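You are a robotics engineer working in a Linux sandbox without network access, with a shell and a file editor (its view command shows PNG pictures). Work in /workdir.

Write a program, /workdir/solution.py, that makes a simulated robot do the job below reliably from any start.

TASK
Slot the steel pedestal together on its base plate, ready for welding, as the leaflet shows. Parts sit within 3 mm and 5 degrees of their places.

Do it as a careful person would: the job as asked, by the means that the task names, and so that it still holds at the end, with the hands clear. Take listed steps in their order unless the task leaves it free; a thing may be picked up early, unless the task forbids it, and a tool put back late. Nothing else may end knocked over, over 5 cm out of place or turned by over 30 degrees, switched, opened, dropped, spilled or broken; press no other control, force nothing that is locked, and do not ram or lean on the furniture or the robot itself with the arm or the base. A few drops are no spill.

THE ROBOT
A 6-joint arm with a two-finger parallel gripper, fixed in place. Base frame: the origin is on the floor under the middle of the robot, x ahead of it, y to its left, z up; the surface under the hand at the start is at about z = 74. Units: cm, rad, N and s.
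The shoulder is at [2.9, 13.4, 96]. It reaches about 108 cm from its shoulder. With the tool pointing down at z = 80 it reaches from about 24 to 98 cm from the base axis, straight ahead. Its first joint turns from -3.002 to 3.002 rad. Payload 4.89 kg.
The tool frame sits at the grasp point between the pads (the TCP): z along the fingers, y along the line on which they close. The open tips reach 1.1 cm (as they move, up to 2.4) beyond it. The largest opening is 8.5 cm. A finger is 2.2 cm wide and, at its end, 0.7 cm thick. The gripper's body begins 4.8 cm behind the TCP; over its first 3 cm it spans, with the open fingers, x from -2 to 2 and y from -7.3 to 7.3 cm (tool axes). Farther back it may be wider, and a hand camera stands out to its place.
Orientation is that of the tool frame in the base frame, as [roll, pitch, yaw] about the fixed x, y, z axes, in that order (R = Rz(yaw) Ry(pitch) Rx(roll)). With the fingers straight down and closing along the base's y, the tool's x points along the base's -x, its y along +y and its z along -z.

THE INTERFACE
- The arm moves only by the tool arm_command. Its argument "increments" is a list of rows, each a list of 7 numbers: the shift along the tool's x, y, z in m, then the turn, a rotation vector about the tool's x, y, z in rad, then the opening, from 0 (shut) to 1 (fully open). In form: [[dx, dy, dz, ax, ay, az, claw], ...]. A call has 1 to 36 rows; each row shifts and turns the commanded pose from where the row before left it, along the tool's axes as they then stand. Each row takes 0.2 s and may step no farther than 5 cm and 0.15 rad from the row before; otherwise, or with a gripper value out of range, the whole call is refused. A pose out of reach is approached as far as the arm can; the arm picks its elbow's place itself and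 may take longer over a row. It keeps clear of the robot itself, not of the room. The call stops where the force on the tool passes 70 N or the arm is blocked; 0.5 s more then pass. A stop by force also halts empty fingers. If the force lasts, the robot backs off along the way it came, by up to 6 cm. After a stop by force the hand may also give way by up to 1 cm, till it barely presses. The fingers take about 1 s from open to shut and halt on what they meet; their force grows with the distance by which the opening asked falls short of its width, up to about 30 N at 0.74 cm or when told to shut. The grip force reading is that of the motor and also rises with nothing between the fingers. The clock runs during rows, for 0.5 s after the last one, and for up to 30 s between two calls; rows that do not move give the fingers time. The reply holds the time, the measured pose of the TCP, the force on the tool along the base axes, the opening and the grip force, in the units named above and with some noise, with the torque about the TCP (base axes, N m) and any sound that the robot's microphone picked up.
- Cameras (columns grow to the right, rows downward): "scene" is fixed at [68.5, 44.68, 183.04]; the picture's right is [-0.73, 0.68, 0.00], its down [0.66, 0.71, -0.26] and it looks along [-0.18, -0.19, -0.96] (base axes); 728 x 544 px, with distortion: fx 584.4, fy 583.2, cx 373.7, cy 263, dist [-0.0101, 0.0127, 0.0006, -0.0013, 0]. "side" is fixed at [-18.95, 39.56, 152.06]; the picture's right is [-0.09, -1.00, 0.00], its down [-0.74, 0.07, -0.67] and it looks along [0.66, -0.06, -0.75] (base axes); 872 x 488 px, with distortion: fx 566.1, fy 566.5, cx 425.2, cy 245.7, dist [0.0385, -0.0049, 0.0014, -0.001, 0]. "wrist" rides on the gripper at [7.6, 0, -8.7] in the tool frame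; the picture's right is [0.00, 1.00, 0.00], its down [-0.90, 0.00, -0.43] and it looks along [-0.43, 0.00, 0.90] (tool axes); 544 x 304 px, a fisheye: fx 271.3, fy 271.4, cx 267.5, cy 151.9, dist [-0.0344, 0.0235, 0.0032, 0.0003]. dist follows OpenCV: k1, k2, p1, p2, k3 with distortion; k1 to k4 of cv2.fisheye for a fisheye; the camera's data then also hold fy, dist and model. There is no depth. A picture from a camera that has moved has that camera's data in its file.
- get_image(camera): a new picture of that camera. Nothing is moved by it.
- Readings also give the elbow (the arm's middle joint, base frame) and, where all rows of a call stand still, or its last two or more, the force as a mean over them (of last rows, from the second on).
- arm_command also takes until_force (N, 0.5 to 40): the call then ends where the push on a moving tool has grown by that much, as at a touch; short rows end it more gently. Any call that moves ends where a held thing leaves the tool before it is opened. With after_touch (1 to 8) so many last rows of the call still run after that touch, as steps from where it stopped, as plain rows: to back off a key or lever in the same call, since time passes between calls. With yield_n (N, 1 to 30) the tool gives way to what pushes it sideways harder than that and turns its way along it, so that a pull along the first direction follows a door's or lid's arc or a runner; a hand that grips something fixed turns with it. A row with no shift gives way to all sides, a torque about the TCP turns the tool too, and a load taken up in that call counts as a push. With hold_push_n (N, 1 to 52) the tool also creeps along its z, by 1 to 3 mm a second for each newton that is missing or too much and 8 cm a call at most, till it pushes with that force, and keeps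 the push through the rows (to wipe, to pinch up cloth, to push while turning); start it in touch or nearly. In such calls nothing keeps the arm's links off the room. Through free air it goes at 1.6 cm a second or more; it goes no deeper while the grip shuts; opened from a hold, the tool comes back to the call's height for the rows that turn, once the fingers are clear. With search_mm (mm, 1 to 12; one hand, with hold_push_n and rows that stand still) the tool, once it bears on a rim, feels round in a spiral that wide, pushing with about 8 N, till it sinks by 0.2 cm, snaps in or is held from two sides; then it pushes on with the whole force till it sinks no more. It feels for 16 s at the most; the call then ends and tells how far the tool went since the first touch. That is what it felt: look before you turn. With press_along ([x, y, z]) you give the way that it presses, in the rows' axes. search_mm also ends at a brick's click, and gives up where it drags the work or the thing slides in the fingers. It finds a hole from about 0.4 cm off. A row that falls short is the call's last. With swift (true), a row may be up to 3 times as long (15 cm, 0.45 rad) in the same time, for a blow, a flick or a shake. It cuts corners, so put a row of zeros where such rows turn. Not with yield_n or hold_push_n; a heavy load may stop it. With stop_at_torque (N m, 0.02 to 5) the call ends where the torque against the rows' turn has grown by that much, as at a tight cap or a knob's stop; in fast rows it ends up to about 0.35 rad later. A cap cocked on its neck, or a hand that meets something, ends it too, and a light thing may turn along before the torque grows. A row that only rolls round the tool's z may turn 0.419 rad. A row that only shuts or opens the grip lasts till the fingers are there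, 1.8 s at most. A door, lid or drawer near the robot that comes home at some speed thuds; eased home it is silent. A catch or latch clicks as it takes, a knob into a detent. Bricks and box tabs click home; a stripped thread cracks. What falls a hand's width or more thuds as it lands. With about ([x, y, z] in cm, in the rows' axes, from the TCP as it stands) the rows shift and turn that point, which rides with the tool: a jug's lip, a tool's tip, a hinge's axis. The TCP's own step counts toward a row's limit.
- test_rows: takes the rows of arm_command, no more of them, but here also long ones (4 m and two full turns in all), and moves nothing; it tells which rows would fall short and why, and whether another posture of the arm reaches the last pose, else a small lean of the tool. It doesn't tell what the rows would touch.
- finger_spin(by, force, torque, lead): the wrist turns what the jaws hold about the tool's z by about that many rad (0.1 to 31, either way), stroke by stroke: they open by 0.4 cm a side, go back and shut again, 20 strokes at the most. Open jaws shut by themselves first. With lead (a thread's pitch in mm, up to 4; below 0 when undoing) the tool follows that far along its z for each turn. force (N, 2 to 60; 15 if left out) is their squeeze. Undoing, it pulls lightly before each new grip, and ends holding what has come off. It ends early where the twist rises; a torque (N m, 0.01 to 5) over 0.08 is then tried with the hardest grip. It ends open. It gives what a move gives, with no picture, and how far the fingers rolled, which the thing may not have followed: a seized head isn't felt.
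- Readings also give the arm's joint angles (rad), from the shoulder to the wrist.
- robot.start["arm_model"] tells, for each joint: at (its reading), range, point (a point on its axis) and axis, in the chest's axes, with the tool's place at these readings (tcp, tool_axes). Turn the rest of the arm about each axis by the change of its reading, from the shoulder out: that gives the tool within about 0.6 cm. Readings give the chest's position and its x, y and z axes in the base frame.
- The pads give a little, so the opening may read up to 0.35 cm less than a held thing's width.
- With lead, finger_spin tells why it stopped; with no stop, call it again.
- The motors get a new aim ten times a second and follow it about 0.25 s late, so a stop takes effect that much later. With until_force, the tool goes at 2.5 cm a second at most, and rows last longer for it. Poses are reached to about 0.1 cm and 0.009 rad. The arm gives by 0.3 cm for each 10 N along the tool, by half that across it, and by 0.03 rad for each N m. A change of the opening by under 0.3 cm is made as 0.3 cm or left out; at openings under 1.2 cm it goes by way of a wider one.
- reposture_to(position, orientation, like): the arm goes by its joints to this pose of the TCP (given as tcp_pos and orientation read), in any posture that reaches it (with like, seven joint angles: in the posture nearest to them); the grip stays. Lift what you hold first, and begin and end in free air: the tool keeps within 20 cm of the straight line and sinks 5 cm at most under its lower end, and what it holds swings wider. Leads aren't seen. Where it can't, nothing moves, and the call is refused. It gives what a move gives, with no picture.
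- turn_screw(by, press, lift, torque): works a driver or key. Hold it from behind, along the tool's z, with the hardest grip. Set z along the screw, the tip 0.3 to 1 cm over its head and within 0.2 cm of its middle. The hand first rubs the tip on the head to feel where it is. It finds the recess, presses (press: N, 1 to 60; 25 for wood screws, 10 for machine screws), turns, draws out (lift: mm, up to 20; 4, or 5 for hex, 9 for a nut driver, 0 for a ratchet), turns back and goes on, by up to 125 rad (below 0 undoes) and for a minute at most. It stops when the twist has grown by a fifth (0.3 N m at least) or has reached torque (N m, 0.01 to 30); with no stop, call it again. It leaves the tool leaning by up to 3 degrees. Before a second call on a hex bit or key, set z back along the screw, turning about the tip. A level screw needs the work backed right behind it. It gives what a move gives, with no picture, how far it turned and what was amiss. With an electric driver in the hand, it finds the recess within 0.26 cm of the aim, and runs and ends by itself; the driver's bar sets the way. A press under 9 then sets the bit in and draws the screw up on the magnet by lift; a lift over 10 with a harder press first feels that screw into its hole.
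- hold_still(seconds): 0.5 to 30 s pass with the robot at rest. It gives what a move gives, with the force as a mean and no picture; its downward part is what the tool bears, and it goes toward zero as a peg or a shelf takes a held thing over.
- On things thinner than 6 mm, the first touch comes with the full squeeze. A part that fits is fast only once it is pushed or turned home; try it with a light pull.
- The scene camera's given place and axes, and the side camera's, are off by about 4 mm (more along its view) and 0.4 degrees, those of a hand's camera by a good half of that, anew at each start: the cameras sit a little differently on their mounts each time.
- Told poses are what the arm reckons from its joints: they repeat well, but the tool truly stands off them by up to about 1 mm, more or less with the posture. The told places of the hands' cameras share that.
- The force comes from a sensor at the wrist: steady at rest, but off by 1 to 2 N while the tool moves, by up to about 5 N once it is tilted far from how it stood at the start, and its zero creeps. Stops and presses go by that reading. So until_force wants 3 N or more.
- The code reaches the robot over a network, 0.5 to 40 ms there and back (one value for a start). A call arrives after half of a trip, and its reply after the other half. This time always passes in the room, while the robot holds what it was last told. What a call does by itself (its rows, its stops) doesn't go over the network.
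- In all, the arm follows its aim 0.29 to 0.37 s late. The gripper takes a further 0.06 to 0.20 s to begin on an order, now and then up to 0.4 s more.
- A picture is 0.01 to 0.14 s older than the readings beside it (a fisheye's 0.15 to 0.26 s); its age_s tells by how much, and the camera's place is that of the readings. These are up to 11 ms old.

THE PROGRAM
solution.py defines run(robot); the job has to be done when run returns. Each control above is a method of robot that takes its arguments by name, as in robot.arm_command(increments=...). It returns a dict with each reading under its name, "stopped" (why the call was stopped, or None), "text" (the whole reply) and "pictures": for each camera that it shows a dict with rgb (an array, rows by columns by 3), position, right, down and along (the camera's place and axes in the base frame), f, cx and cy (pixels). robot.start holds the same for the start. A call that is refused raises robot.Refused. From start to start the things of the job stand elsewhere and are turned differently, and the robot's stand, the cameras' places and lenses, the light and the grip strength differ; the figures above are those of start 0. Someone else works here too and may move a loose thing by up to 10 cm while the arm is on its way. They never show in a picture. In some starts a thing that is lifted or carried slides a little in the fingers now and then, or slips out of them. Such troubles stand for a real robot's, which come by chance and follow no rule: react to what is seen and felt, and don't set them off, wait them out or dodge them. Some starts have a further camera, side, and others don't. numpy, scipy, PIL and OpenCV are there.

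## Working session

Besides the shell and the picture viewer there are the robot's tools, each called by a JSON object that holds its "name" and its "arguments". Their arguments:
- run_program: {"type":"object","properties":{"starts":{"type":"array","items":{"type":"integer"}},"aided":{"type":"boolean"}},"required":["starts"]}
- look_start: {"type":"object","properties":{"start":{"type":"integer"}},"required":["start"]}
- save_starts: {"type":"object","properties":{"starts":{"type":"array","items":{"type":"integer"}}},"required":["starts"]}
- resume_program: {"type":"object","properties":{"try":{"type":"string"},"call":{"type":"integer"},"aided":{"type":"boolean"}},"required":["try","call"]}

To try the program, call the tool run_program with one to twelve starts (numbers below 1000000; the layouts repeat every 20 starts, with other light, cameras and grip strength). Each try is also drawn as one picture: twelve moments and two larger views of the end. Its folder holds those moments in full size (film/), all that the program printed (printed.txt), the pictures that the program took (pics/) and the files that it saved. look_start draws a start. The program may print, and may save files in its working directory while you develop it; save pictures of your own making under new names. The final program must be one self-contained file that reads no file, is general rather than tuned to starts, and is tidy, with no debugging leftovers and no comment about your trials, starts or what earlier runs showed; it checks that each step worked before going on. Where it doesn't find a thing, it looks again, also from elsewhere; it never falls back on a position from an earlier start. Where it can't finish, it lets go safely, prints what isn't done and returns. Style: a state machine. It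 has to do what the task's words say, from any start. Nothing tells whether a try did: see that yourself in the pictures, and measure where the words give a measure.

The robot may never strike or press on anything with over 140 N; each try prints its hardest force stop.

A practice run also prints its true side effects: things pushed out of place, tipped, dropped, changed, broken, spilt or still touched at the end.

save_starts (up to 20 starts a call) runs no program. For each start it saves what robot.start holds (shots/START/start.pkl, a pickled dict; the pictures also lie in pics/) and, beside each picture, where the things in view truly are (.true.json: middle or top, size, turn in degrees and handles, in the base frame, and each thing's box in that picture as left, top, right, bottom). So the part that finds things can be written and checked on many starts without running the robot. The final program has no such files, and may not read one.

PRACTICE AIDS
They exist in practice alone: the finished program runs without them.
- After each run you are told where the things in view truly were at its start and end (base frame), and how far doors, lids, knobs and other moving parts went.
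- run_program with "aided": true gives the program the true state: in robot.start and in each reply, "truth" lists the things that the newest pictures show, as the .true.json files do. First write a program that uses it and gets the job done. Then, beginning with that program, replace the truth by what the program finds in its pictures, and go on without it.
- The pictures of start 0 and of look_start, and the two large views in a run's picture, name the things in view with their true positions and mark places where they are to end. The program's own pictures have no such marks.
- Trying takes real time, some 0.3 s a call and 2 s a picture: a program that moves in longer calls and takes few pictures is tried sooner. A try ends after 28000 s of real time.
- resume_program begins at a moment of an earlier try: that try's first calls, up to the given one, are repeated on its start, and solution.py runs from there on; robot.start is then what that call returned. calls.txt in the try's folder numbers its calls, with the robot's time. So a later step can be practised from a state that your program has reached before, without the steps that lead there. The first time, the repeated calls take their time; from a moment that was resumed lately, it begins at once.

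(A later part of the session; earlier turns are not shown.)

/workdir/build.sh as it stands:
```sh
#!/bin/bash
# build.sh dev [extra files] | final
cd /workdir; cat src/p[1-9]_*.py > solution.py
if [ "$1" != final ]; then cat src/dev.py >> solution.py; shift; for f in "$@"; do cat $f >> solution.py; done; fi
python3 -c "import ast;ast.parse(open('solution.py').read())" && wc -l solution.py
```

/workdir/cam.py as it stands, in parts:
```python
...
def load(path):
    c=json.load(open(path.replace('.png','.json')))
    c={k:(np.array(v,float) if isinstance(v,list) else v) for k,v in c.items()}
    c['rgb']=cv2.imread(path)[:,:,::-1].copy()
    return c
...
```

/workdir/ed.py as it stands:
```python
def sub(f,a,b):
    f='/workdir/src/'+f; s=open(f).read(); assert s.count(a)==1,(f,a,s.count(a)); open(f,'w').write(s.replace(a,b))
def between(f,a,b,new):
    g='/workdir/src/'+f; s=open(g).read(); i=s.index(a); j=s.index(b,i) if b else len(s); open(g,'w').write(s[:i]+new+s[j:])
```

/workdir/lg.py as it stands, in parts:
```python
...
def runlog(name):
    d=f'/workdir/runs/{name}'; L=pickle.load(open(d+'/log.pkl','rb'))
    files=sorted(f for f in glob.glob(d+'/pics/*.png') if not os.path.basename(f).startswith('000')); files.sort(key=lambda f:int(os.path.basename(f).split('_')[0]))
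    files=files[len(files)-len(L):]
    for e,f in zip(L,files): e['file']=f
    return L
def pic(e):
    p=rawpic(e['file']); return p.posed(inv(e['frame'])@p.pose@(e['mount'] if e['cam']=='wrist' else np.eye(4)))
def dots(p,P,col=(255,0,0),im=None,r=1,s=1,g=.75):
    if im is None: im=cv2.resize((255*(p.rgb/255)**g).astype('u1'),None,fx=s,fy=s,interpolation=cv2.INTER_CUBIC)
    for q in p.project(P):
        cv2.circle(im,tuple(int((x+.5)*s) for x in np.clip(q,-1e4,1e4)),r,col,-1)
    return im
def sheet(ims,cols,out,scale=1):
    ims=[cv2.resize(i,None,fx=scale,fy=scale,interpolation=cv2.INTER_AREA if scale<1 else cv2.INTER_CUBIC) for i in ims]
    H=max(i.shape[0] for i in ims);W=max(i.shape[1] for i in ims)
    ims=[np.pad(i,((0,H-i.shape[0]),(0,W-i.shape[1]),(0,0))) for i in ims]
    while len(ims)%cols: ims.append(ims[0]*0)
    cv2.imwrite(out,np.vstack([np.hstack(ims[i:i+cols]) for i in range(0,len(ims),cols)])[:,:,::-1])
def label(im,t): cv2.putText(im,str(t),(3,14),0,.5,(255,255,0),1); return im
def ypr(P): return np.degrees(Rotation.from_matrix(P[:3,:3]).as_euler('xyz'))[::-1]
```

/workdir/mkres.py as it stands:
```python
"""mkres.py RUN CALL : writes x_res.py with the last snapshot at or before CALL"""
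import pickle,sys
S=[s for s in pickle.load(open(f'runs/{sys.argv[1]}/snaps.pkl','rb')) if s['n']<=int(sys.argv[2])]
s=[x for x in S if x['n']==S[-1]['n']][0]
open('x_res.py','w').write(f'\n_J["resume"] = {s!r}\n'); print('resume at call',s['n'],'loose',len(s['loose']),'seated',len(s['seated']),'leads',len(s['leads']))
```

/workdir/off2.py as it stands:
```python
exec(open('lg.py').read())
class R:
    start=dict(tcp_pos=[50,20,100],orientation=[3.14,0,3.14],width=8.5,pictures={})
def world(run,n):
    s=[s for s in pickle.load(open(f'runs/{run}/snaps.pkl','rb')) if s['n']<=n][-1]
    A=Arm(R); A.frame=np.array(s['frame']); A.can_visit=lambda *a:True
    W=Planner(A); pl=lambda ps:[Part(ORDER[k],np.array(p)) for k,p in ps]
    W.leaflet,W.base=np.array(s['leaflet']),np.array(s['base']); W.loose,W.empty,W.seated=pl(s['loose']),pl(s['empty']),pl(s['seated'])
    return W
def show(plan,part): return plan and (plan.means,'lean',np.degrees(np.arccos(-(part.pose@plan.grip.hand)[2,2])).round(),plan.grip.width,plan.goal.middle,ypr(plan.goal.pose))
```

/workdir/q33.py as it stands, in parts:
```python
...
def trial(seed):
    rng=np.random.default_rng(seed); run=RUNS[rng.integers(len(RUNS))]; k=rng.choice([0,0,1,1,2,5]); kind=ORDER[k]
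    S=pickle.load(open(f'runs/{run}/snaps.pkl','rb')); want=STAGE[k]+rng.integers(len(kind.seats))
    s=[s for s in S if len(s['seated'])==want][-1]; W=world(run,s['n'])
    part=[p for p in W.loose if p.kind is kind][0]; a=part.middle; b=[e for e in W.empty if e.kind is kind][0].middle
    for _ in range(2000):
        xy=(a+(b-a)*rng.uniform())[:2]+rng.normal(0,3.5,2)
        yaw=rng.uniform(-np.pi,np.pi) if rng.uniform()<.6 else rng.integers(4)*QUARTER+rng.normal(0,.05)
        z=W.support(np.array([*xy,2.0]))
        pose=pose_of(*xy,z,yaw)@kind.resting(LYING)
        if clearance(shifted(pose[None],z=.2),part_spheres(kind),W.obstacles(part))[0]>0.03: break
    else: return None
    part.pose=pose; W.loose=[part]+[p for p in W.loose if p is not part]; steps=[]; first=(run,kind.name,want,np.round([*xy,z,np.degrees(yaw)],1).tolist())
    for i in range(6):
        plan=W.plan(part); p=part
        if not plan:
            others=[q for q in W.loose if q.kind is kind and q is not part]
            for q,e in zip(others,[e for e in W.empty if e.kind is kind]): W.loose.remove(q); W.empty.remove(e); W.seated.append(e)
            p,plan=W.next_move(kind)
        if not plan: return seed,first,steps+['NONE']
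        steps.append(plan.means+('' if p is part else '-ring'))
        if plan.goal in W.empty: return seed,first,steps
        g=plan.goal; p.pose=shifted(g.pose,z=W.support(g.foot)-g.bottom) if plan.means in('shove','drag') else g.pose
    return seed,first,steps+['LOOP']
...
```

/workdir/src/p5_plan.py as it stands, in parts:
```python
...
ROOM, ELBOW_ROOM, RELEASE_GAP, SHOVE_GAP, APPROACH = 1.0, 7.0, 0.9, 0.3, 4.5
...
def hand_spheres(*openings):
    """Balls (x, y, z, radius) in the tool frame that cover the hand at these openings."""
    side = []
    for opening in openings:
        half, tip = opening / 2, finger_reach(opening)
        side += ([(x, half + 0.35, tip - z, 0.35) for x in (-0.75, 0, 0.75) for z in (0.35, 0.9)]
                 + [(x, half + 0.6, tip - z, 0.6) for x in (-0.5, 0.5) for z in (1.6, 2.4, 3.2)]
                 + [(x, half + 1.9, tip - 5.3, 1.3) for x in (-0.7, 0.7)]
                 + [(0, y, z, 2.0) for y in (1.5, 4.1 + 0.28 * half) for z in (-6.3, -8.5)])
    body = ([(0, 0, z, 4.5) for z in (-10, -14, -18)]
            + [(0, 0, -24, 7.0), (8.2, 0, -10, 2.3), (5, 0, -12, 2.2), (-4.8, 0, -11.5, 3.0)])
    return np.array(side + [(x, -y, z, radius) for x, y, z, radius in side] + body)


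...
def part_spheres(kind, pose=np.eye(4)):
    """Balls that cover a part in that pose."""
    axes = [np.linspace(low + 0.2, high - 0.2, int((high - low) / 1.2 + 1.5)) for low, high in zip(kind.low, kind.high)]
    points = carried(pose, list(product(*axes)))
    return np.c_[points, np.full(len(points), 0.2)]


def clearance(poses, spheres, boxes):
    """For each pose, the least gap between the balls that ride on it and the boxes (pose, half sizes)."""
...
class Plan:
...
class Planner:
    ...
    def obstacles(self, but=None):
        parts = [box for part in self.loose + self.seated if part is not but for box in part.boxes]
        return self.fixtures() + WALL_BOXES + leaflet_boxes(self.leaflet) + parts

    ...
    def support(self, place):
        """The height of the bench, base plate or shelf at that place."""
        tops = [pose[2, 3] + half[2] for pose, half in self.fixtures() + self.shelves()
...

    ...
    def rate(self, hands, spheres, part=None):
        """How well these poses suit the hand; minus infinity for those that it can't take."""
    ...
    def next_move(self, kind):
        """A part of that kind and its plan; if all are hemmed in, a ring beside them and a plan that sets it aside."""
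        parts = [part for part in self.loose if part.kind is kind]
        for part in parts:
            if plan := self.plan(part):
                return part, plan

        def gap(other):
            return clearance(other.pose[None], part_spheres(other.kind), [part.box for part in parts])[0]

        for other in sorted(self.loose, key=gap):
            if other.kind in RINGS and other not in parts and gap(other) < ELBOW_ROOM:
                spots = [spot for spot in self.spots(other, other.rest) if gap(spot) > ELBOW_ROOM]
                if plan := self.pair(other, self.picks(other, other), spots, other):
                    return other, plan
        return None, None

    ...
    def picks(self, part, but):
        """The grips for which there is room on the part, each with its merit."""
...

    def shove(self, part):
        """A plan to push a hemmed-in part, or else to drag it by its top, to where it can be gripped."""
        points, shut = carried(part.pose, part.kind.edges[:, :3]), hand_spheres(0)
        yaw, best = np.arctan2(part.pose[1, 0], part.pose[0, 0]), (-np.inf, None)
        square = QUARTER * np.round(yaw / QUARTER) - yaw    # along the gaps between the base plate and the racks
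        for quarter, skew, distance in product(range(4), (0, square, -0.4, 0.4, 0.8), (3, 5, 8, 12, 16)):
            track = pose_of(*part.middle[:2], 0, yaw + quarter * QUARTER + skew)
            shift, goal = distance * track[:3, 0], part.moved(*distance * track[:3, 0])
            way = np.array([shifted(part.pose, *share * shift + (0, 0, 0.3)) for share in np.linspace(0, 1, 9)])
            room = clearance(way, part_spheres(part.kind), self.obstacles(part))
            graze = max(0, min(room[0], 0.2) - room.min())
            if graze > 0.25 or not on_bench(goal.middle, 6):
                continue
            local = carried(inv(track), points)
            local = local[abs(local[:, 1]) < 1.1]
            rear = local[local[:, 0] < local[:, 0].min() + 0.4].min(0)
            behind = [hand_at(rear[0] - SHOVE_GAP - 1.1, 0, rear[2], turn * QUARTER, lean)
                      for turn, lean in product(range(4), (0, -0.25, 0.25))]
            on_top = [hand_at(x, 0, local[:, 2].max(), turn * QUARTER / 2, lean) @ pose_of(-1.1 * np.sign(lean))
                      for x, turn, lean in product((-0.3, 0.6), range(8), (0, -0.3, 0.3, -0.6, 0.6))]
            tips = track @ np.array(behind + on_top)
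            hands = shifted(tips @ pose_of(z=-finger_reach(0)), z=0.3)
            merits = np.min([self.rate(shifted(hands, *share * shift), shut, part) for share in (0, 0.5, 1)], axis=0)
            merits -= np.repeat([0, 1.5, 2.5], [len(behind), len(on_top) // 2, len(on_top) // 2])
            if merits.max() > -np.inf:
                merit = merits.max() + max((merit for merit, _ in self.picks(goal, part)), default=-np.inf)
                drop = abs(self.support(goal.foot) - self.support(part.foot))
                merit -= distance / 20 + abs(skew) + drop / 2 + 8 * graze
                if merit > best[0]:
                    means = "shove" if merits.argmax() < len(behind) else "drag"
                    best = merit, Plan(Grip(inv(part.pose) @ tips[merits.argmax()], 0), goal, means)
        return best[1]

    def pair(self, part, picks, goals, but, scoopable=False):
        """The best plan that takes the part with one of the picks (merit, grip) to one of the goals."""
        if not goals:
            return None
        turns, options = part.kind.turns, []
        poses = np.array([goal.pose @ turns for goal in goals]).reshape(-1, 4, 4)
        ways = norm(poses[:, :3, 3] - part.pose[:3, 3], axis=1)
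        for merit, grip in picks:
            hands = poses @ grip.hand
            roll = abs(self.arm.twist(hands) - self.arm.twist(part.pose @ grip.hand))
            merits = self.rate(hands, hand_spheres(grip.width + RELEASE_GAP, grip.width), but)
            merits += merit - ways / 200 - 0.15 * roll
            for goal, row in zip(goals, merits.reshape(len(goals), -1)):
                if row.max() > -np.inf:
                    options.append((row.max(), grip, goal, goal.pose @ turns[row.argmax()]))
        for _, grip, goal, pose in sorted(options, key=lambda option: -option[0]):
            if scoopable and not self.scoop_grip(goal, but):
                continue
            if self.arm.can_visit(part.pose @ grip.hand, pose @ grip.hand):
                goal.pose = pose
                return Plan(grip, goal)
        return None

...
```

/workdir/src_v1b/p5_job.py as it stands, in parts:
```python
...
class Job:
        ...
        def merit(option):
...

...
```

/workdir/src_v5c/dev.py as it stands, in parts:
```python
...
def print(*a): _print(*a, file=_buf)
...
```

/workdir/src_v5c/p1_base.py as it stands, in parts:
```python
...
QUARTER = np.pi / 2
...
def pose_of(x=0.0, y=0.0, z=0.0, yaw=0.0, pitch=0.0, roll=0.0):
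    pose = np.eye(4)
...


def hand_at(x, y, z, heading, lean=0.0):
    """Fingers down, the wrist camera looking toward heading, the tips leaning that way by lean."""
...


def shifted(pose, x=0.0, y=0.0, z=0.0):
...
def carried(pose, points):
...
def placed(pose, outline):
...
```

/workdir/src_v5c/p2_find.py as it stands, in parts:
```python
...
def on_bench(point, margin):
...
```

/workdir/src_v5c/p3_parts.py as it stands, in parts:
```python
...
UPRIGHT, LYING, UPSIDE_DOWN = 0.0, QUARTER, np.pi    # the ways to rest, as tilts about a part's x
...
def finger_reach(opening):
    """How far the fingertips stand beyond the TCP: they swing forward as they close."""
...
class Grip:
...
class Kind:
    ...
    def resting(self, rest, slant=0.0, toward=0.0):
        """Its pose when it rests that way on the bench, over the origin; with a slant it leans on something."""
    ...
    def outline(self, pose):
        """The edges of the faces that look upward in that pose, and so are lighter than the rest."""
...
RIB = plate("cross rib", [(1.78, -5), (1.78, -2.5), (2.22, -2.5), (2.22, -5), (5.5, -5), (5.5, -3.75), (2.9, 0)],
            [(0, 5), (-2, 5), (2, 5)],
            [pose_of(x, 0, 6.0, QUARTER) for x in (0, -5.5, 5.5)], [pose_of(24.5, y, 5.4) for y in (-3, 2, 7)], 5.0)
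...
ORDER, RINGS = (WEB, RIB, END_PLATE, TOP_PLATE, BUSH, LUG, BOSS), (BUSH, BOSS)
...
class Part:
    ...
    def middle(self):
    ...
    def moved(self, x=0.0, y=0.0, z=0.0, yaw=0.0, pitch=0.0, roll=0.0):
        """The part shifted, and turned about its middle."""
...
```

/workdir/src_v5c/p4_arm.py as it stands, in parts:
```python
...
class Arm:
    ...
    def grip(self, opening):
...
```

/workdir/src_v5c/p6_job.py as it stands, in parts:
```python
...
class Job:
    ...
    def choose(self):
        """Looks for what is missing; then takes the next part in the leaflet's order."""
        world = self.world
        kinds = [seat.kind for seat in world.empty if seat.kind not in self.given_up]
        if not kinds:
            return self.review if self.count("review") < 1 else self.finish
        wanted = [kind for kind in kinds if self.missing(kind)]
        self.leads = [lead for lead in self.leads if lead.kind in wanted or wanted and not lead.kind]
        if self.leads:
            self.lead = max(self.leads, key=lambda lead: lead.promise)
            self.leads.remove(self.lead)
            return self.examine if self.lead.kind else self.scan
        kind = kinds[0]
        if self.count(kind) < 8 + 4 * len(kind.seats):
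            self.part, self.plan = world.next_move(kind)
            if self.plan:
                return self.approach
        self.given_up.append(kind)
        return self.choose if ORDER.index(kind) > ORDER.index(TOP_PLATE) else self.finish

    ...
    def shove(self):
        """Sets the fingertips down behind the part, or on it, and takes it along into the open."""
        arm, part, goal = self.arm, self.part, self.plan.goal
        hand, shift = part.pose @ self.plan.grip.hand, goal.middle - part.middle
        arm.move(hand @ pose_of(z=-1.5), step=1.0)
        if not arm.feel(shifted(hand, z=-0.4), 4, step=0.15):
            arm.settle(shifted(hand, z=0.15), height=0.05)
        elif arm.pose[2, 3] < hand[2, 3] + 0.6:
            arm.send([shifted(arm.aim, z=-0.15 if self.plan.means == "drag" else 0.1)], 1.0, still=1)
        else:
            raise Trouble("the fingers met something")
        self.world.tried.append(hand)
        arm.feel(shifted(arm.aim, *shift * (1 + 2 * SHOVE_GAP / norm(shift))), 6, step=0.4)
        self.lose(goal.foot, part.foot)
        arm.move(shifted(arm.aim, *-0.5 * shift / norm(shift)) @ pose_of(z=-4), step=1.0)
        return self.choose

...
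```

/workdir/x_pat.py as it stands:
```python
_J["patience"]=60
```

```bash
cd /workdir && cat lg.py; sed -n 200,257p src/p3_parts.py; grep -n "^def \|^class \|    def " src/p1_base.py
```

```text
import pickle,json,glob,sys,os
exec(''.join(open(f).read() for f in sorted(glob.glob(os.environ.get('SRC','/workdir/src')+'/p[1-9]_*.py'))))
np.set_printoptions(precision=3,suppress=True,linewidth=170)
def rawpic(path):
    d=json.load(open(path[:-4]+'.json')); d['rgb']=cv2.imread(path)[:,:,::-1]; return Picture(d)
def runlog(name):
    d=f'/workdir/runs/{name}'; L=pickle.load(open(d+'/log.pkl','rb'))
    files=sorted(f for f in glob.glob(d+'/pics/*.png') if not os.path.basename(f).startswith('000')); files.sort(key=lambda f:int(os.path.basename(f).split('_')[0]))
    files=files[len(files)-len(L):]
    for e,f in zip(L,files): e['file']=f
    return L
def pic(e):
    p=rawpic(e['file']); return p.posed(inv(e['frame'])@p.pose@(e['mount'] if e['cam']=='wrist' else np.eye(4)))
def dots(p,P,col=(255,0,0),im=None,r=1,s=1,g=.75):
    if im is None: im=cv2.resize((255*(p.rgb/255)**g).astype('u1'),None,fx=s,fy=s,interpolation=cv2.INTER_CUBIC)
    for q in p.project(P):
        cv2.circle(im,tuple(int((x+.5)*s) for x in np.clip(q,-1e4,1e4)),r,col,-1)
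    return im
def sheet(ims,cols,out,scale=1):
    ims=[cv2.resize(i,None,fx=scale,fy=scale,interpolation=cv2.INTER_AREA if scale<1 else cv2.INTER_CUBIC) for i in ims]
    H=max(i.shape[0] for i in ims);W=max(i.shape[1] for i in ims)
    ims=[np.pad(i,((0,H-i.shape[0]),(0,W-i.shape[1]),(0,0))) for i in ims]
    while len(ims)%cols: ims.append(ims[0]*0)
    cv2.imwrite(out,np.vstack([np.hstack(ims[i:i+cols]) for i in range(0,len(ims),cols)])[:,:,::-1])
def label(im,t): cv2.putText(im,str(t),(3,14),0,.5,(255,255,0),1); return im
def ypr(P): return np.degrees(Rotation.from_matrix(P[:3,:3]).as_euler('xyz'))[::-1]


def measure(pictures, part, spread):
    """The part as fitted to the pictures from where it is expected, and the share of it that was seen."""
    outline = part.kind.outline(part.pose)

    def views(numbers):
        expected = placed(part.moved(*numbers).pose, outline)
        return [(picture, expected) for picture in pictures]

    fits = [fit_edges(views, np.zeros(6), spread, channel, (5, 3, 2, 1.5)) for channel in part.kind.channels]
    numbers, share = fits[0] if fits[0][1] > 0.65 else max(fits, key=lambda fit: fit[1])
    return part.moved(*numbers), share


def looks_yellow(picture, part):
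    """Glare may whiten a boss's top, so its flank counts too."""
    inside = carried(part.pose, 0.2 * part.kind.centre + 0.8 * part.kind.edges[None, :, :3])
    red, blue = (picture.sample(picture.rgb[..., i], inside, 0) for i in (0, 2))
    return (red - blue > 0.25 * (red + 20)).mean() > 0.22


def confirm(picture, part):
    """The part as the picture shows it, or None if it is not where it is thought to be."""
    found, share = measure([picture], part, ON_THE_LEVEL)
    shift = carried(inv(part.pose), found.middle) - part.kind.centre
    if part.rest == UPRIGHT and part.kind not in (TOP_PLATE, *RINGS):
        return part if share > 0.45 and abs(shift[1]) < 0.3 else None    # seen from its end, its length tells little
    return found if share > 0.45 and norm(shift) < 0.4 else None


def sightings(picture, kind, poses, place, radius, boxes):
    """What looks like such a part in one of the poses, turned any way, round a place and apart from the boxes.

    Gives pairs of a score and a part, the best first.
    """
    found = []
    for pose, channel in product(poses, kind.channels):
        turn = 2 * np.pi if abs(pose[2, 2]) < 0.99 else 0 if kind in RINGS else np.pi
        pose = shifted(pose, z=place[2])
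        fits = match_outline(picture, channel, placed(pose, kind.outline(pose)), place, radius, turn, boxes)
        found += [(score, Part(kind, shift @ pose)) for score, shift in fits]
    found = [(score, part) for score, part in found if looks_yellow(picture, part) == (kind is BOSS)]
    return sorted(found, key=lambda sighting: -sighting[0])


def identify(pictures, kind, place, boxes, guesses):
    """The parts of that kind that the pictures agree on round a place, each with the share of it that was seen."""

    def likeliest(poses, some_pictures, count):
        seen = [each for picture in some_pictures for each in sightings(picture, kind, poses, place, 4.5, boxes)]
        return [part for _, part in sorted(seen, key=lambda sighting: -sighting[0])[:count]]

    poses = [kind.resting(rest) for rest in kind.rests] + kind.standing()
    parts = [part for pose in poses for part in likeliest([pose], pictures, 4)]
    fits = [measure(pictures, part, ANY_WAY) for part in guesses + parts + likeliest(kind.leaning(), pictures[1:2], 10)]
    return [(part, share) for part, share in fits
            if part.bottom > -0.45 and share > (0.5 if kind in RINGS and abs(part.pose[2, 2]) < 0.9 else 0.65)]
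23:def pose_of(x=0.0, y=0.0, z=0.0, yaw=0.0, pitch=0.0, roll=0.0):
30:def hand_at(x, y, z, heading, lean=0.0):
35:def shifted(pose, x=0.0, y=0.0, z=0.0):
41:def at_height(pose, z):
45:def carried(pose, points):
49:def turn_between(a, b):
53:def poses_between(a, b, step, turn=0.14):
65:def grid(xs, ys, z):
72:def bright_metal(rgb):
77:def brass(rgb):
82:def dull_steel(rgb):
87:def bench(rgb):
93:def not_bench(rgb):
97:def paper(rgb):
103:class Picture:
106:    def __init__(self, data):
117:    def eye(self):
120:    def posed(self, pose):
125:    def project(self, points):
141:    def sample(self, image, points, outside=np.nan):
146:    def covered(self, boxes):
160:def side_normals(corners):
165:def polygon(corners, spacing=0.45):
174:def rectangle(x, y, length, width):
178:def slot(x, y, length, width):
182:def circle(x, y, radius, hole=False):
188:def placed(pose, outline):
193:def underside(outline, depth):
197:def both_ways(*outlines):
202:def slab(corners, thickness, holes=()):
210:def edge_frames(picture, outline):
220:def find_edges(picture, outline, image, reach):
237:def fit_edges(views, guess, spread, channel, reaches):
245:    def misses(trial):
260:def match_outline(picture, channel, outline, place, radius, turn, boxes=()):
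```

```bash
cd /workdir && sed -n 68,286p src/p1_base.py
```

```text
# ---------------------------------------------------------------- pictures

def bright_metal(rgb):
    """High on the steel and brass parts, low on the bench and the racks."""
    return np.maximum(1.25 * rgb[..., 0] - 0.25 * rgb[..., 2], 0)


def brass(rgb):
    """High on the yellow bosses, low on anything grey, however it glares."""
    return np.maximum(rgb[..., 0] - rgb[..., 2] + 30, 0)


def dull_steel(rgb):
    """High on the base plate, low on the green bench and in dark openings."""
    return rgb[..., 0] - 0.4 * rgb[..., 1]


def bench(rgb):
    """1 on the green bench, 0 on anything else."""
    excess = (rgb[..., 1] - np.maximum(rgb[..., 0], rgb[..., 2])) / (rgb[..., 1] + 20)
    return np.clip((excess - 0.04) / 0.08, 0, 1)


def not_bench(rgb):
    return 100 * (1 - bench(rgb))


def paper(rgb):
    """1 on what is light and has little colour, 0 on anything else."""
    level = rgb.min(-1) / np.percentile(rgb.mean(-1), 90)
    return np.clip((level - 0.4) / 0.2, 0, 1) * (1 - bench(rgb))


class Picture:
    """A picture with its camera's lens and pose."""

    def __init__(self, data):
        self.rgb = np.asarray(data["rgb"], np.float32)
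        self.focal = np.array([data["f"], data.get("fy", data["f"])])
        self.centre = np.array([data["cx"], data["cy"]])
        self.lens = np.array(data.get("dist", np.zeros(5)), float)
        self.fisheye = data.get("model") == "fisheye"
        self.pose = pose_of(*data["position"])
        axes = np.array([data["right"], data["down"], data["along"]]).T
        self.pose[:3, :3] = Rotation.from_matrix(axes).as_matrix()

    @property
    def eye(self):
        return self.pose[:3, 3]

    def posed(self, pose):
        other = copy.copy(self)
        other.pose = pose
        return other

    def project(self, points):
        q = (np.asarray(points, float) - self.eye) @ self.pose[:3, :3]
        k = self.lens
        if self.fisheye:
            side = norm(q[..., :2], axis=-1) + 1e-9
            angle = np.minimum(np.arctan2(side, q[..., 2]), 1.5)
            bent = angle * np.polyval([*k[::-1], 1], angle ** 2)
            flat = q[..., :2] * (bent / side)[..., None]
        else:
            x, y = (np.clip(q[..., i] / np.maximum(q[..., 2], 1e-3), -1.3, 1.3) for i in (0, 1))
            r = x * x + y * y
            gain = 1 + r * (k[0] + r * (k[1] + r * k[4]))
            flat = np.stack([x * gain + 2 * k[2] * x * y + k[3] * (r + 2 * x * x),
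                             y * gain + 2 * k[3] * x * y + k[2] * (r + 2 * y * y)], -1)
        return flat * self.focal + self.centre

    def sample(self, image, points, outside=np.nan):
        """The image's values at a two-dimensional array of points."""
        pixels = self.project(points).astype(np.float32)
        return cv2.remap(image.astype(np.float32), pixels, None, cv2.INTER_LINEAR, borderValue=outside)

    def covered(self, boxes):
        """An image that is 1 where these boxes (pose, half sizes) show."""
        image = np.zeros(self.rgb.shape[:2], np.uint8)
        lattice = np.array(list(product(np.linspace(-1, 1, 5), repeat=3)))
        for pose, half in boxes:
            pixels = self.project(carried(pose, lattice * (half + 0.1)))
            cv2.fillConvexPoly(image, cv2.convexHull(np.rint(pixels).astype(np.int32)), 1)
        return image


# ---------------------------------------------------------------- outlines
# An outline is an array of rows: a point on an edge, the normal of the face that ends there and
# the normal of the face beyond.

def side_normals(corners):
    sides = np.roll(corners, -1, 0) - corners
    return sides[:, ::-1] * [1, -1] / norm(sides, axis=1, keepdims=True)


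def polygon(corners, spacing=0.45):
    """A level face whose corners run anticlockwise, or a hole in one if they run clockwise."""
    corners, rows = np.array(corners, float), []
    for a, b, normal in zip(corners, np.roll(corners, -1, 0), side_normals(corners)):
        count = int(np.ceil(norm(b - a) / spacing))
        rows += [(*(a + (b - a) * (i + 0.5) / count), 0, 0, 0, 1, *normal, 0) for i in range(count)]
    return np.array(rows)


def rectangle(x, y, length, width):
    return [(x + a * length / 2, y + b * width / 2) for a, b in ((-1, -1), (1, -1), (1, 1), (-1, 1))]


def slot(x, y, length, width):
    return polygon(rectangle(x, y, length, width)[::-1], 0.35)


def circle(x, y, radius, hole=False):
    angles = np.linspace(0, 2 * np.pi, 4 * int(2 + 4 * radius), endpoint=False)
    c, s, o, side = np.cos(angles), np.sin(angles), 0 * angles, -1 if hole else 1
    return np.c_[x + radius * c, y + radius * s, o, o, o, o + 1, side * c, side * s, o]


def placed(pose, outline):
    turn = pose[:3, :3].T
    return np.c_[carried(pose, outline[:, :3]), outline[:, 3:6] @ turn, outline[:, 6:] @ turn]


def underside(outline, depth):
    return outline * [1, 1, 1, 1, 1, -1, 1, 1, 1] - np.eye(9)[2] * depth


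def both_ways(*outlines):
    edges = np.vstack(outlines)
    return np.vstack([edges, edges[:, [0, 1, 2, 6, 7, 8, 3, 4, 5]]])


def slab(corners, thickness, holes=()):
    """All the edges of a level plate."""
    face, normals = np.vstack([polygon(corners), *holes]), side_normals(np.array(corners, float))
    uprights = [(*corner, -thickness / 2, *before, 0, *after, 0)
                for corner, before, after in zip(corners, np.roll(normals, 1, 0), normals)]
    return both_ways(face, underside(face, thickness), uprights)


def edge_frames(picture, outline):
    """Where the outline's points fall in the picture, and the unit normals off the face there."""
    points = outline[:, :3]
    pixels = picture.project(points)
    along = picture.project(points + 0.01 * np.cross(outline[:, 3:6], outline[:, 6:])) - pixels
    outward = picture.project(points + 0.01 * outline[:, 6:]) - pixels
    normals = along[:, ::-1] * [-1, 1] / (norm(along, axis=1, keepdims=True) + 1e-12)
    return pixels, normals * np.sign((normals * outward).sum(1, keepdims=True))


def find_edges(picture, outline, image, reach):
    """Looks up to reach pixels across each point of the outline for a step down off the face."""
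    pixels, normals = edge_frames(picture, outline)
    offsets = np.arange(-reach - 1, reach + 1.01, 0.25)
    spots = pixels[:, None] + normals[:, None] * offsets[None, :, None]
    smooth = cv2.GaussianBlur(image, (0, 0), max(0.5, reach / 5))
    profile = map_coordinates(smooth, [spots[..., 1], spots[..., 0]], order=3, mode="nearest")
    steps, offsets = profile[:, :-4] - profile[:, 4:], offsets[2:-2]
    peaks = steps * (steps == maximum_filter(steps, (1, 3))) * np.exp(-0.5 * (offsets / reach) ** 2)
    rows, best = np.arange(len(steps)), peaks[:, 1:-1].argmax(1) + 1
    before, peak, after = (steps[rows, best + i] for i in (-1, 0, 1))
    offset = offsets[best] + 0.125 * np.clip((before - after) / (before - 2 * peak + after - 1e-9), -2, 2)
    inside = ((pixels > 3) & (pixels < np.array(image.shape[::-1]) - 4)).all(1)
    found = inside & (peaks[rows, best] > 0) & (peak > 4 / max(1, reach / 4))
    return pixels + normals * offset[:, None], normals, found, inside


def fit_edges(views, guess, spread, channel, reaches):
    """Fits numbers to pictures: views(numbers) pairs each picture with the outline it should show.

    Gives the numbers and the share of the outline's points in view that lie on an edge.
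    """
    guess, spread = np.array(guess, float), np.maximum(spread, 1e-5)
    numbers, images = guess.copy(), [channel(picture.rgb) for picture, _ in views(guess)]

    def misses(trial):
        return np.concatenate([((picture.project(outline[:, :3]) - spots) * normals).sum(1)[found]
                               for (picture, outline), (spots, normals, found, _) in zip(views(trial), edges)])

    for reach in reaches:
        edges = [find_edges(*view, image, reach) for view, image in zip(views(numbers), images)]
        for _ in range(4):
            miss = misses(numbers)
            slopes = np.stack([(misses(numbers + step) - miss) / 1e-5 for step in np.eye(len(guess)) * 1e-5], 1)
            weighted = slopes.T / (1 + (miss / max(0.3, reach / 4)) ** 2)
            numbers -= np.linalg.solve(weighted @ slopes + np.diag(spread ** -2),
                                       weighted @ miss + (numbers - guess) / spread ** 2)
    return numbers, (abs(misses(numbers)) < 1).sum() / max(1, sum(inside.sum() for *_, inside in edges))


def match_outline(picture, channel, outline, place, radius, turn, boxes=()):
    """Slides and turns an outline over what a picture shows round a place, leaving out the boxes.

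    Gives the best fits as pairs of a score (1 at most) and the pose that takes the outline there.
    """
    cell, height = 0.15, outline[:, 2].mean()
    sight = np.array([*place[:2], height]) - picture.eye
    shear = np.outer(height - outline[:, 2], sight[:2] / sight[2])
    extent = norm(outline[:, :2], axis=1).max()
    half = int((extent + abs(shear).max()) / cell) + 2
    span = np.arange(-int(radius / cell) - half, int(radius / cell) + half + 1) * cell
    ground = grid(place[0] + span, place[1] + span, height)
    flat = cv2.GaussianBlur(picture.sample(np.log(channel(picture.rgb) + 30), ground), (0, 0), 0.9)
    slopes = np.nan_to_num(np.gradient(flat)[::-1]) * (1 - picture.sample(picture.covered(boxes), ground, 1))
    slopes /= norm(slopes, axis=0) + 0.04
    yaws = np.linspace(0, turn, int(turn * extent / 0.3) + 1, endpoint=False)
    scores = []
    for yaw in yaws:
        turned = placed(pose_of(yaw=yaw), outline)
        columns, rows = np.rint((turned[:, :2] + shear) / cell).astype(int).T + half
        kernels = np.zeros((2 * half + 1, 2 * half + 1, 2), np.float32)
        np.add.at(kernels, (rows, columns), -turned[:, 6:8] / norm(turned[:, 6:8], axis=1).sum())
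        scores.append(sum(cv2.matchTemplate(slopes[i], kernels[..., i], cv2.TM_CCORR) for i in (0, 1)))
    best, which = np.max(scores, 0), np.argmax(scores, 0)
    peaks = np.argwhere((best > 0.15) & (best == maximum_filter(best, 9)))
    fits = [(best[i, j], pose_of(*ground[i + half, j + half, :2], yaw=yaws[which[i, j]])) for i, j in peaks]
    return sorted(fits, key=lambda fit: -fit[0])[:8]
```

```bash
cd /workdir && cat > q34.py <<'EOF'
exec(open('off2.py').read())
ims=[]
for run,n in (('042_start128',168),('042_start128',287),('042_start133',112),('042_start133',120),('038_start123',90),('042_start125',0)):
    L=runlog(run); e=[e for e in L if e['n']==n or n==0 and e['state']=='carry'][0]; p=pic(e); K=[k for k in ORDER if k.name==e['kind']][0]
    pose=e['tcp']@e['held']; im=dots(p,placed(pose,K.outline(pose))[:,:3],s=2,r=1)
    ims.append(label(im[:,340:740].copy(),f'{run[-3:]} {n}'))
sheet(ims,3,'v/a.png',0.9)
EOF
python3 q34.py
```

```text
(no output)
```

View /workdir/v/a.png

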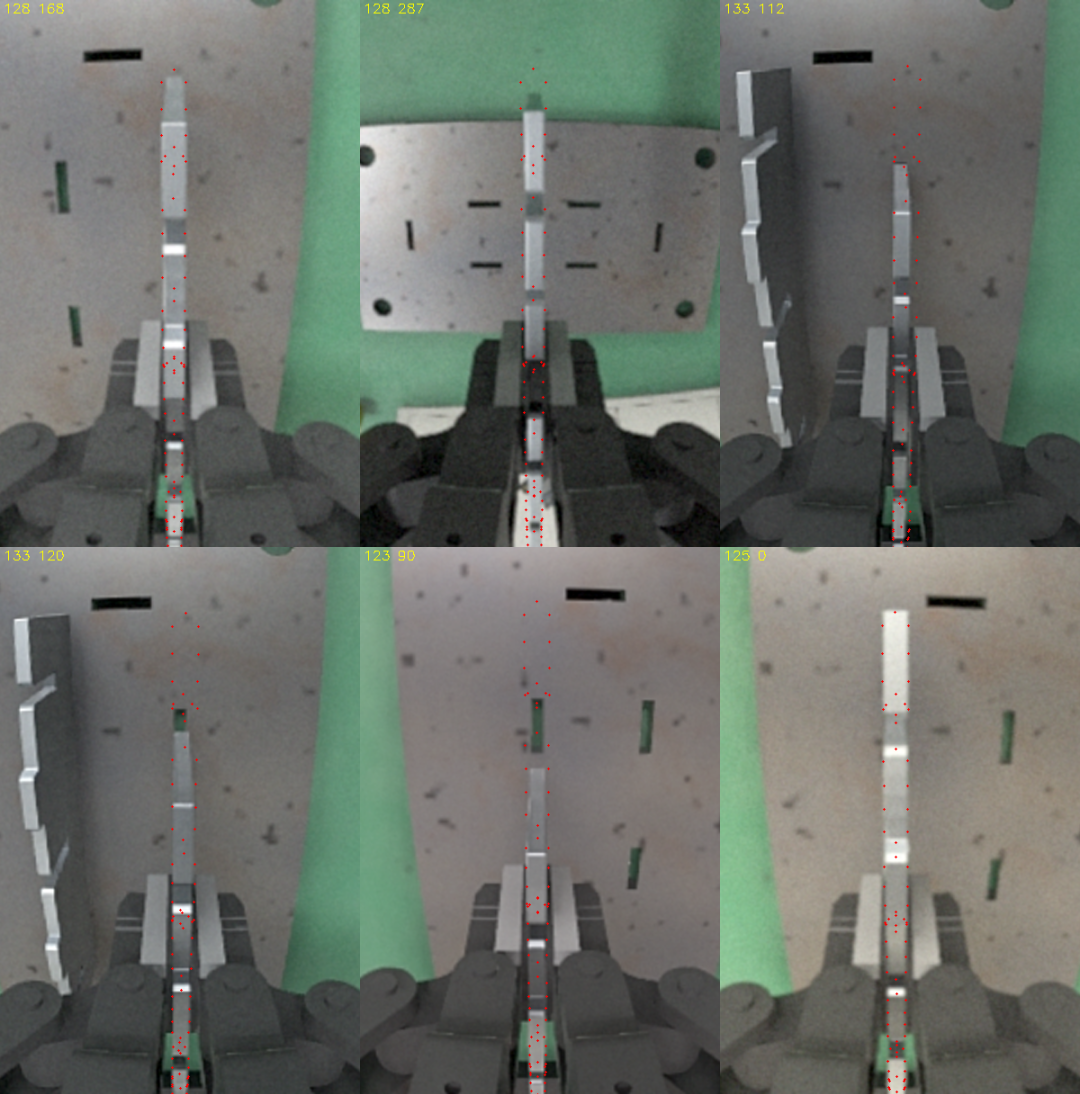

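```bash
cd /workdir && rm -rf src_v5d && cp -r src src_v5d && cat > e1.py <<'EOF'
from ed import *
sub('p5_plan.py', '''        side += ([(x, half + 0.35, tip - z, 0.35) for x in (-0.75, 0, 0.75) for z in (0.35, 0.9)]
                 + [(x, half + 0.6, tip - z, 0.6) for x in (-0.5, 0.5) for z in (1.6, 2.4, 3.2)]''',
'''        side += ([(x, half + 0.35, tip - 0.35, 0.35) for x in (-0.75, 0, 0.75)]
                 + [(x, half + 0.6, tip - z, 0.6) for x in (-0.5, 0.5) for z in (1.1, 1.8, 2.5, 3.2)]''')
sub('p6_job.py', '''        hand, shift = part.pose @ self.plan.grip.hand, goal.middle - part.middle
''', '''        hand, shift, drag = part.pose @ self.plan.grip.hand, goal.middle - part.middle, self.plan.means == "drag"
''')
sub('p6_job.py', '''z=-0.15 if self.plan.means == "drag" else 0.1)''', '''z=-0.15 if drag else 0.1)''')
sub('p6_job.py', '''norm(shift))), 6, step=0.4)''', '''norm(shift))), 13 if drag else 6, step=0.4)''')
sub('p6_job.py', '''< 8 + 4 * len(kind.seats)''', '''< 16 + 4 * len(kind.seats)''')
EOF
python3 e1.py && ./build.sh final && cat > q35.py <<'EOF'
exec(open('off2.py').read())
from multiprocessing import Pool
RUNS=sorted(os.path.basename(d) for d in glob.glob('runs/042_*')+glob.glob('runs/038_*')+glob.glob('runs/033_*'))
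def trial(run):
    S=pickle.load(open(f'runs/{run}/snaps.pkl','rb')); out=[]
    s=[s for s in S if len(s['loose'])==16][0]; W=world(run,s['n']); W.loose=[Part(ORDER[k],np.array(p)) for k,p in s['loose']]
    for i in range(30):
        if not W.empty: break
        p,plan=W.next_move(W.empty[0].kind)
        if not plan: out.append('NONE'); break
        h=p.pose@plan.grip.hand
        out.append(f"{p.kind.name[-4:]}{'' if plan.goal in W.empty else '*'+plan.means}{np.degrees(np.arccos(np.clip(-h[2,2],-1,1))):.0f}/{plan.grip.tips[2,3]:.1f}{'t'*plan.grip.tight}")
        if plan.goal in W.empty: W.loose.remove(p); W.empty.remove(plan.goal); W.seated.append(plan.goal)
        else: p.pose=plan.goal.pose
    return run+' '+' '.join(out)
if __name__=='__main__': print('\n'.join(Pool(2).map(trial,RUNS,1)))
EOF
export OMP_NUM_THREADS=1 OPENBLAS_NUM_THREADS=1; time python3 q35.py > v/new.txt; SRC=/workdir/src_v5b python3 q35.py > v/old.txt; head -3 v/new.txt; diff v/old.txt v/new.txt | cut -c1-260
```

```text
1675 solution.py
033_start112  web0/-3.2  web0/-3.2  rib0/-3.2  rib0/-3.2  rib0/-3.2 late0/-3.2 late0/-3.2 late0/-1.1 bush0/-1.4 bush0/-1.4  lug0/-3.0  lug0/-3.0 boss0/-1.4 boss0/-1.4 boss0/-1.4 boss0/-1.4
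033_start89  web0/-3.2  web0/-3.2  rib0/-3.2  rib0/-3.2  rib0/-3.2 late0/-3.2 late0/-3.2 late0/-1.1 bush23/-0.9 bush0/-1.3  lug0/-3.0  lug0/-3.0 boss0/-1.4 boss0/-1.4 boss0/-1.4 boss0/-1.4
033_start90  web0/-3.2  web0/-3.2  rib0/-3.2  rib0/-3.2  rib0/-3.2 late0/-3.2 late0/-3.2 late0/-1.1 bush0/-1.4 bush0/-1.4  lug0/-3.0  lug0/-3.0 boss0/-1.4 boss0/-1.4 boss0/-1.4 boss0/-1.4
real	1m57.380s
user	3m48.223s
sys	0m0.196s
```

```bash
cd /workdir && export OMP_NUM_THREADS=1 OPENBLAS_NUM_THREADS=1; sed -i 's/part_spheres(kind),W.obstacles(part))\[0\]>0.03: break/np.c_[carried(np.eye(4),kind.edges[:,:3]),np.zeros(len(kind.edges))],W.obstacles(part))[0]>0.03 and clearance(shifted(pose[None],z=.2),part_spheres(kind),W.obstacles(part))[0]>0.03: break/' q33.py; timeout 560 python3 q33.py 300 900 2; python3 mkres.py 042_start132 162 && ./build.sh dev x_pat.py x_res.py
```

```text
[('grasp scoop', 517), ('shove grasp scoop', 67), ('drag grasp scoop', 8), ('scoop', 4), ('NONE', 2), ('grasp-ring NONE', 1), ('shove shove grasp scoop', 1)]
(384, ('042_start127', 'cross rib', np.int64(2), [14.6, -3.2, 0.0, 90.0]), ['grasp-ring', 'NONE'])
(683, ('038_start124', 'lifting lug', np.int64(10), [-2.8, -0.1, 1.0, 269.6]), ['NONE'])
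(744, ('038_start124', 'cross rib', np.int64(4), [14.6, 9.2, 0.0, 91.1]), ['NONE'])
resume at call 162 loose 13 seated 2 leads 62
1776 solution.py
```

```bash
cd /workdir && cat > q32.py <<'EOF'
exec(open('off2.py').read())
for run,want,(x,y,yaw) in (('042_start127',2,(14.6,-3.2,90)),('038_start124',4,(14.6,9.2,91.1))):
  S=pickle.load(open(f'runs/{run}/snaps.pkl','rb')); s=[s for s in S if len(s['seated'])==want][-1]; self=W=world(run,s['n'])
  print([(p.kind.name[-4:],np.round(p.middle[:2],1).tolist()) for p in W.loose if p.kind in RINGS]); print(W.leaflet[:3,3],ypr(W.leaflet)); print(W.arm.frame[:3,3])
  part=[p for p in W.loose if p.kind is RIB][0]; part.pose=pose_of(x,y,0,np.radians(yaw))@RIB.resting(LYING)
  print('picks',[(round(m,2),g.width) for m,g in W.picks(part,part)])
  points, shut = carried(part.pose, part.kind.edges[:, :3]), hand_spheres(0)
  yaw = np.arctan2(part.pose[1, 0], part.pose[0, 0])
  for quarter, skew, distance in product(range(4), (0, -0.4, 0.4, 0.8), (3, 5, 8, 12, 16, 20)):
    track = pose_of(*part.middle[:2], 0, yaw + quarter * QUARTER + skew)
    shift, goal = distance * track[:3, 0], part.moved(*distance * track[:3, 0])
    way = np.array([shifted(part.pose, *share * shift + (0, 0, 0.3)) for share in np.linspace(0, 1, 9)])
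    room = clearance(way, part_spheres(part.kind), self.obstacles(part))
    if room.min() < min(room[0], 0.2) - 0.25 or not on_bench(goal.middle, 6):
        if skew==0 and quarter%2==0: print(quarter,distance,'blocked',room.round(2),on_bench(goal.middle, 6))
        continue
    local = carried(inv(track), points)
    local = local[abs(local[:, 1]) < 1.1]
    rear = local[local[:, 0] < local[:, 0].min() + 0.4].min(0)
    behind = [hand_at(rear[0] - SHOVE_GAP - 1.1, 0, rear[2], turn * QUARTER, lean)
              for turn, lean in product(range(4), (0, -0.25, 0.25))]
    on_top = [hand_at(x, 0, local[:, 2].max(), turn * QUARTER / 2, lean) @ pose_of(-1.1 * np.sign(lean))
              for x, turn, lean in product((-0.3, 0.6), range(8), (0, -0.3, 0.3, -0.6, 0.6))]
    tips = track @ np.array(behind + on_top)
    hands = shifted(tips @ pose_of(z=-finger_reach(0)), z=0.3)
    merits = np.min([self.rate(shifted(hands, *share * shift), shut, part) for share in (0, 0.5, 1)], axis=0)
    print(quarter,skew,distance,merits[:12].max().round(2),merits[12:].max().round(2),[round(m,2) for m,_ in self.picks(goal, part)])
EOF
python3 q32.py; sed -n 40,48p src/p2_find.py
```

```text
[('bush', [-2.8, -14.4]), ('boss', [6.2, -11.1]), ('boss', [50.8, 4.7]), ('bush', [44.1, 5.5]), ('boss', [12.5, -16.9]), ('boss', [32.3, 17.5])]
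[ 0.6   14.224 -0.032] [-6.02  0.    0.  ]
[49.486 32.479 74.032]
picks []
0 0 3 0.43 0.78 []
0 0 5 0.43 0.78 []
0 0 8 0.43 0.78 []
0 12 blocked [ 0.1   0.1   0.1   0.1   0.1   0.1   0.1  -0.32 -0.49] True
0 16 blocked [ 0.1   0.1   0.1   0.1   0.1   0.1  -0.49 -0.29 -0.42] True
0 20 blocked [ 0.1   0.1   0.1   0.1   0.1  -0.39 -0.27 -0.26 -0.73] True
2 0 3 0.44 0.79 []
2 0 5 0.44 0.79 []
2 8 blocked [ 0.1  0.1  0.1  0.1  0.1  0.1  0.1  0.1 -0.7] True
2 12 blocked [ 0.1   0.1   0.1   0.1   0.1  -0.28 -0.6  -0.7  -0.7 ] True
2 16 blocked [ 0.1   0.1   0.1   0.1  -0.7  -0.7  -0.7  -0.7  -0.63] False
2 20 blocked [ 0.1   0.1   0.1  -0.28 -0.7  -0.6  -0.7  -0.7  -0.17] False
[('boss', [7.5, -10.7]), ('boss', [37.5, 22.0]), ('boss', [47.8, -13.6]), ('bush', [34.5, -20.3]), ('boss', [16.7, -16.8]), ('bush', [11.0, -17.0])]
[-11.722  12.17   -0.042] [-5.087  0.     0.   ]
[45.992 50.141 74.042]
picks []
0 0 3 0.47 0.67 []
0 0 5 0.47 0.38 []
0 0 8 0.47 0.09 []
0 0 12 -0.15 0.08 []
0 0 16 -2.69 0.08 []
0 0 20 -inf 0.08 []
2 0 3 -1.02 0.77 []
2 0 5 -1.02 0.77 []
2 0 8 -1.02 0.77 []
2 0 12 -1.02 0.76 []
2 0 16 -1.02 0.76 []
2 20 blocked [ 0.16  0.16  0.15  0.14  0.11  0.06  0.01 -0.04 -0.43] True
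def leaflet_boxes(leaflet):
    sheet = leaflet @ pose_of(roll=-LEAFLET_LEAN) @ pose_of(z=LEAFLET_HEIGHT / 2)
    return [(sheet, np.array([LEAFLET_WIDTH, 0.6, LEAFLET_HEIGHT]) / 2),
            (leaflet @ pose_of(0, LEAFLET_FOOT / 2), np.array([LEAFLET_WIDTH, LEAFLET_FOOT, 1.0]) / 2),
            (leaflet @ pose_of(0, 12.5, 7), np.array([LEAFLET_WIDTH, 9, 14]) / 2)]


def find_fixture(pictures):
    """The pose of the base plate and its two racks as gaps in the bench's green, and a score."""
```

```bash
cd /workdir && cat > e1.py <<'EOF'
from ed import *
between('p5_plan.py', '    def shove(self, part):', '    def pair(self', '''    def shove(self, part):
        """A plan that takes a hemmed-in part to where it can be gripped, or else to where one more shove will do."""

        def best(shoves, worth):
            return max([(-np.inf, None)] + [(merit + worth(plan.goal), plan) for merit, plan in shoves],
                       key=lambda option: option[0])

        def gripped(goal):
            return max((merit for merit, _ in self.picks(goal, part)), default=-np.inf)

        shoves = self.shoves(part, part)
        return best(shoves, gripped)[1] or best(shoves, lambda goal: best(self.shoves(goal, part), gripped)[0])[1]

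    def shoves(self, part, but):
        """The plans to push a part, or to drag it by its top, for which there is room, each with its merit."""
        points, shut = carried(part.pose, part.kind.edges[:, :3]), hand_spheres(0)
        yaw, shoves = np.arctan2(part.pose[1, 0], part.pose[0, 0]), []
        square = QUARTER * np.round(yaw / QUARTER) - yaw    # along the gaps between the base plate and the racks
        for quarter, skew, distance in product(range(4), (0, square, -0.4, 0.4, 0.8), (3, 5, 8, 12, 16)):
            track = pose_of(*part.middle[:2], 0, yaw + quarter * QUARTER + skew)
            shift, goal = distance * track[:3, 0], part.moved(*distance * track[:3, 0])
            way = np.array([shifted(part.pose, *share * shift + (0, 0, 0.3)) for share in np.linspace(0, 1, 9)])
            room = clearance(way, part_spheres(part.kind), self.obstacles(but))
            graze = max(0, min(room[0], 0.2) - room.min())
            if graze > 0.25 or not on_bench(goal.middle, 6):
                continue
            local = carried(inv(track), points)
            local = local[abs(local[:, 1]) < 1.1]
            rear = local[local[:, 0] < local[:, 0].min() + 0.4].min(0)
            behind = [hand_at(rear[0] - SHOVE_GAP - 1.1, 0, rear[2], turn * QUARTER, lean)
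                      for turn, lean in product(range(4), (0, -0.25, 0.25))]
            on_top = [hand_at(x, 0, local[:, 2].max(), turn * QUARTER / 2, lean) @ pose_of(-1.1 * np.sign(lean))
                      for x, turn, lean in product((-0.3, 0.6), range(8), (0, -0.3, 0.3, -0.6, 0.6))]
            tips = track @ np.array(behind + on_top)
            hands = shifted(tips @ pose_of(z=-finger_reach(0)), z=0.3)
            merits = np.min([self.rate(shifted(hands, *share * shift), shut, but) for share in (0, 0.5, 1)], axis=0)
            merits -= np.repeat([0, 1.5, 2.5], [len(behind), len(on_top) // 2, len(on_top) // 2])
            drop = abs(self.support(goal.foot) - self.support(part.foot))
            if merits.max() > -np.inf:
                means = "shove" if merits.argmax() < len(behind) else "drag"
                shoves.append((merits.max() - distance / 20 - abs(skew) - drop / 2 - 8 * graze,
                               Plan(Grip(inv(part.pose) @ tips[merits.argmax()], 0), goal, means)))
        return shoves

''')
EOF
python3 e1.py && ./build.sh final && export OMP_NUM_THREADS=1 OPENBLAS_NUM_THREADS=1 && time python3 q33.py 384 385 1; time python3 q33.py 744 745 1
sed 's/xy=(a+(b-a)\*rng.uniform())\[:2\]+rng.normal(0,3.5,2)/xy=np.array([np.sign(a[0])*rng.uniform(13.5,16),rng.uniform(-13,11)])/; s/if rng.uniform()<.6/if rng.uniform()<.3/' q33.py > q36.py; timeout 400 python3 q36.py 0 80 2
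```

```text
1686 solution.py
[('grasp-ring NONE', 1)]
(384, ('042_start127', 'cross rib', np.int64(2), [14.6, -3.2, 0.0, 90.0]), ['grasp-ring', 'NONE'])
[('shove drag grasp scoop', 1)]
[('grasp scoop', 33), ('shove grasp scoop', 20), ('shove shove grasp scoop', 3), ('grasp-ring grasp-ring shove grasp scoop', 1), ('shove drag grasp scoop', 1), ('drag shove grasp scoop', 1)]
real	0m48.414s
user	0m48.340s
sys	0m0.065s

real	0m47.330s
user	0m47.219s
sys	0m0.085s
```

```bash
cd /workdir && cat > e1.py <<'EOF'
from ed import *
sub('p5_plan.py', '''            if other.kind in RINGS and other not in parts and gap(other) < ELBOW_ROOM:
                spots = [spot for spot in self.spots(other, other.rest) if gap(spot) > ELBOW_ROOM]
''', '''            if other.kind in RINGS and other not in parts and gap(other) < 2 * ELBOW_ROOM:
                spots = [spot for spot in self.spots(other, other.rest) if gap(spot) > max(ELBOW_ROOM, gap(other) + 5)]
''')
EOF
python3 e1.py && ./build.sh final && export OMP_NUM_THREADS=1 OPENBLAS_NUM_THREADS=1 && time python3 q33.py 384 385 1;  timeout 500 python3 q36.py 80 240 2; python3 mkres.py 042_start132 162 && ./build.sh dev x_pat.py x_res.py
```

```text
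1686 solution.py
[('grasp-ring grasp-ring shove grasp scoop', 1)]
resume at call 162 loose 13 seated 2 leads 62
1787 solution.py
real	1m3.831s
user	1m3.540s
sys	0m0.159s
```

```bash
cd /workdir && export OMP_NUM_THREADS=1 OPENBLAS_NUM_THREADS=1; pkill -f q36.py; (nohup python3 q36.py 80 240 1 > v/mc.txt 2>&1 &)
```

```text
(no output)
```

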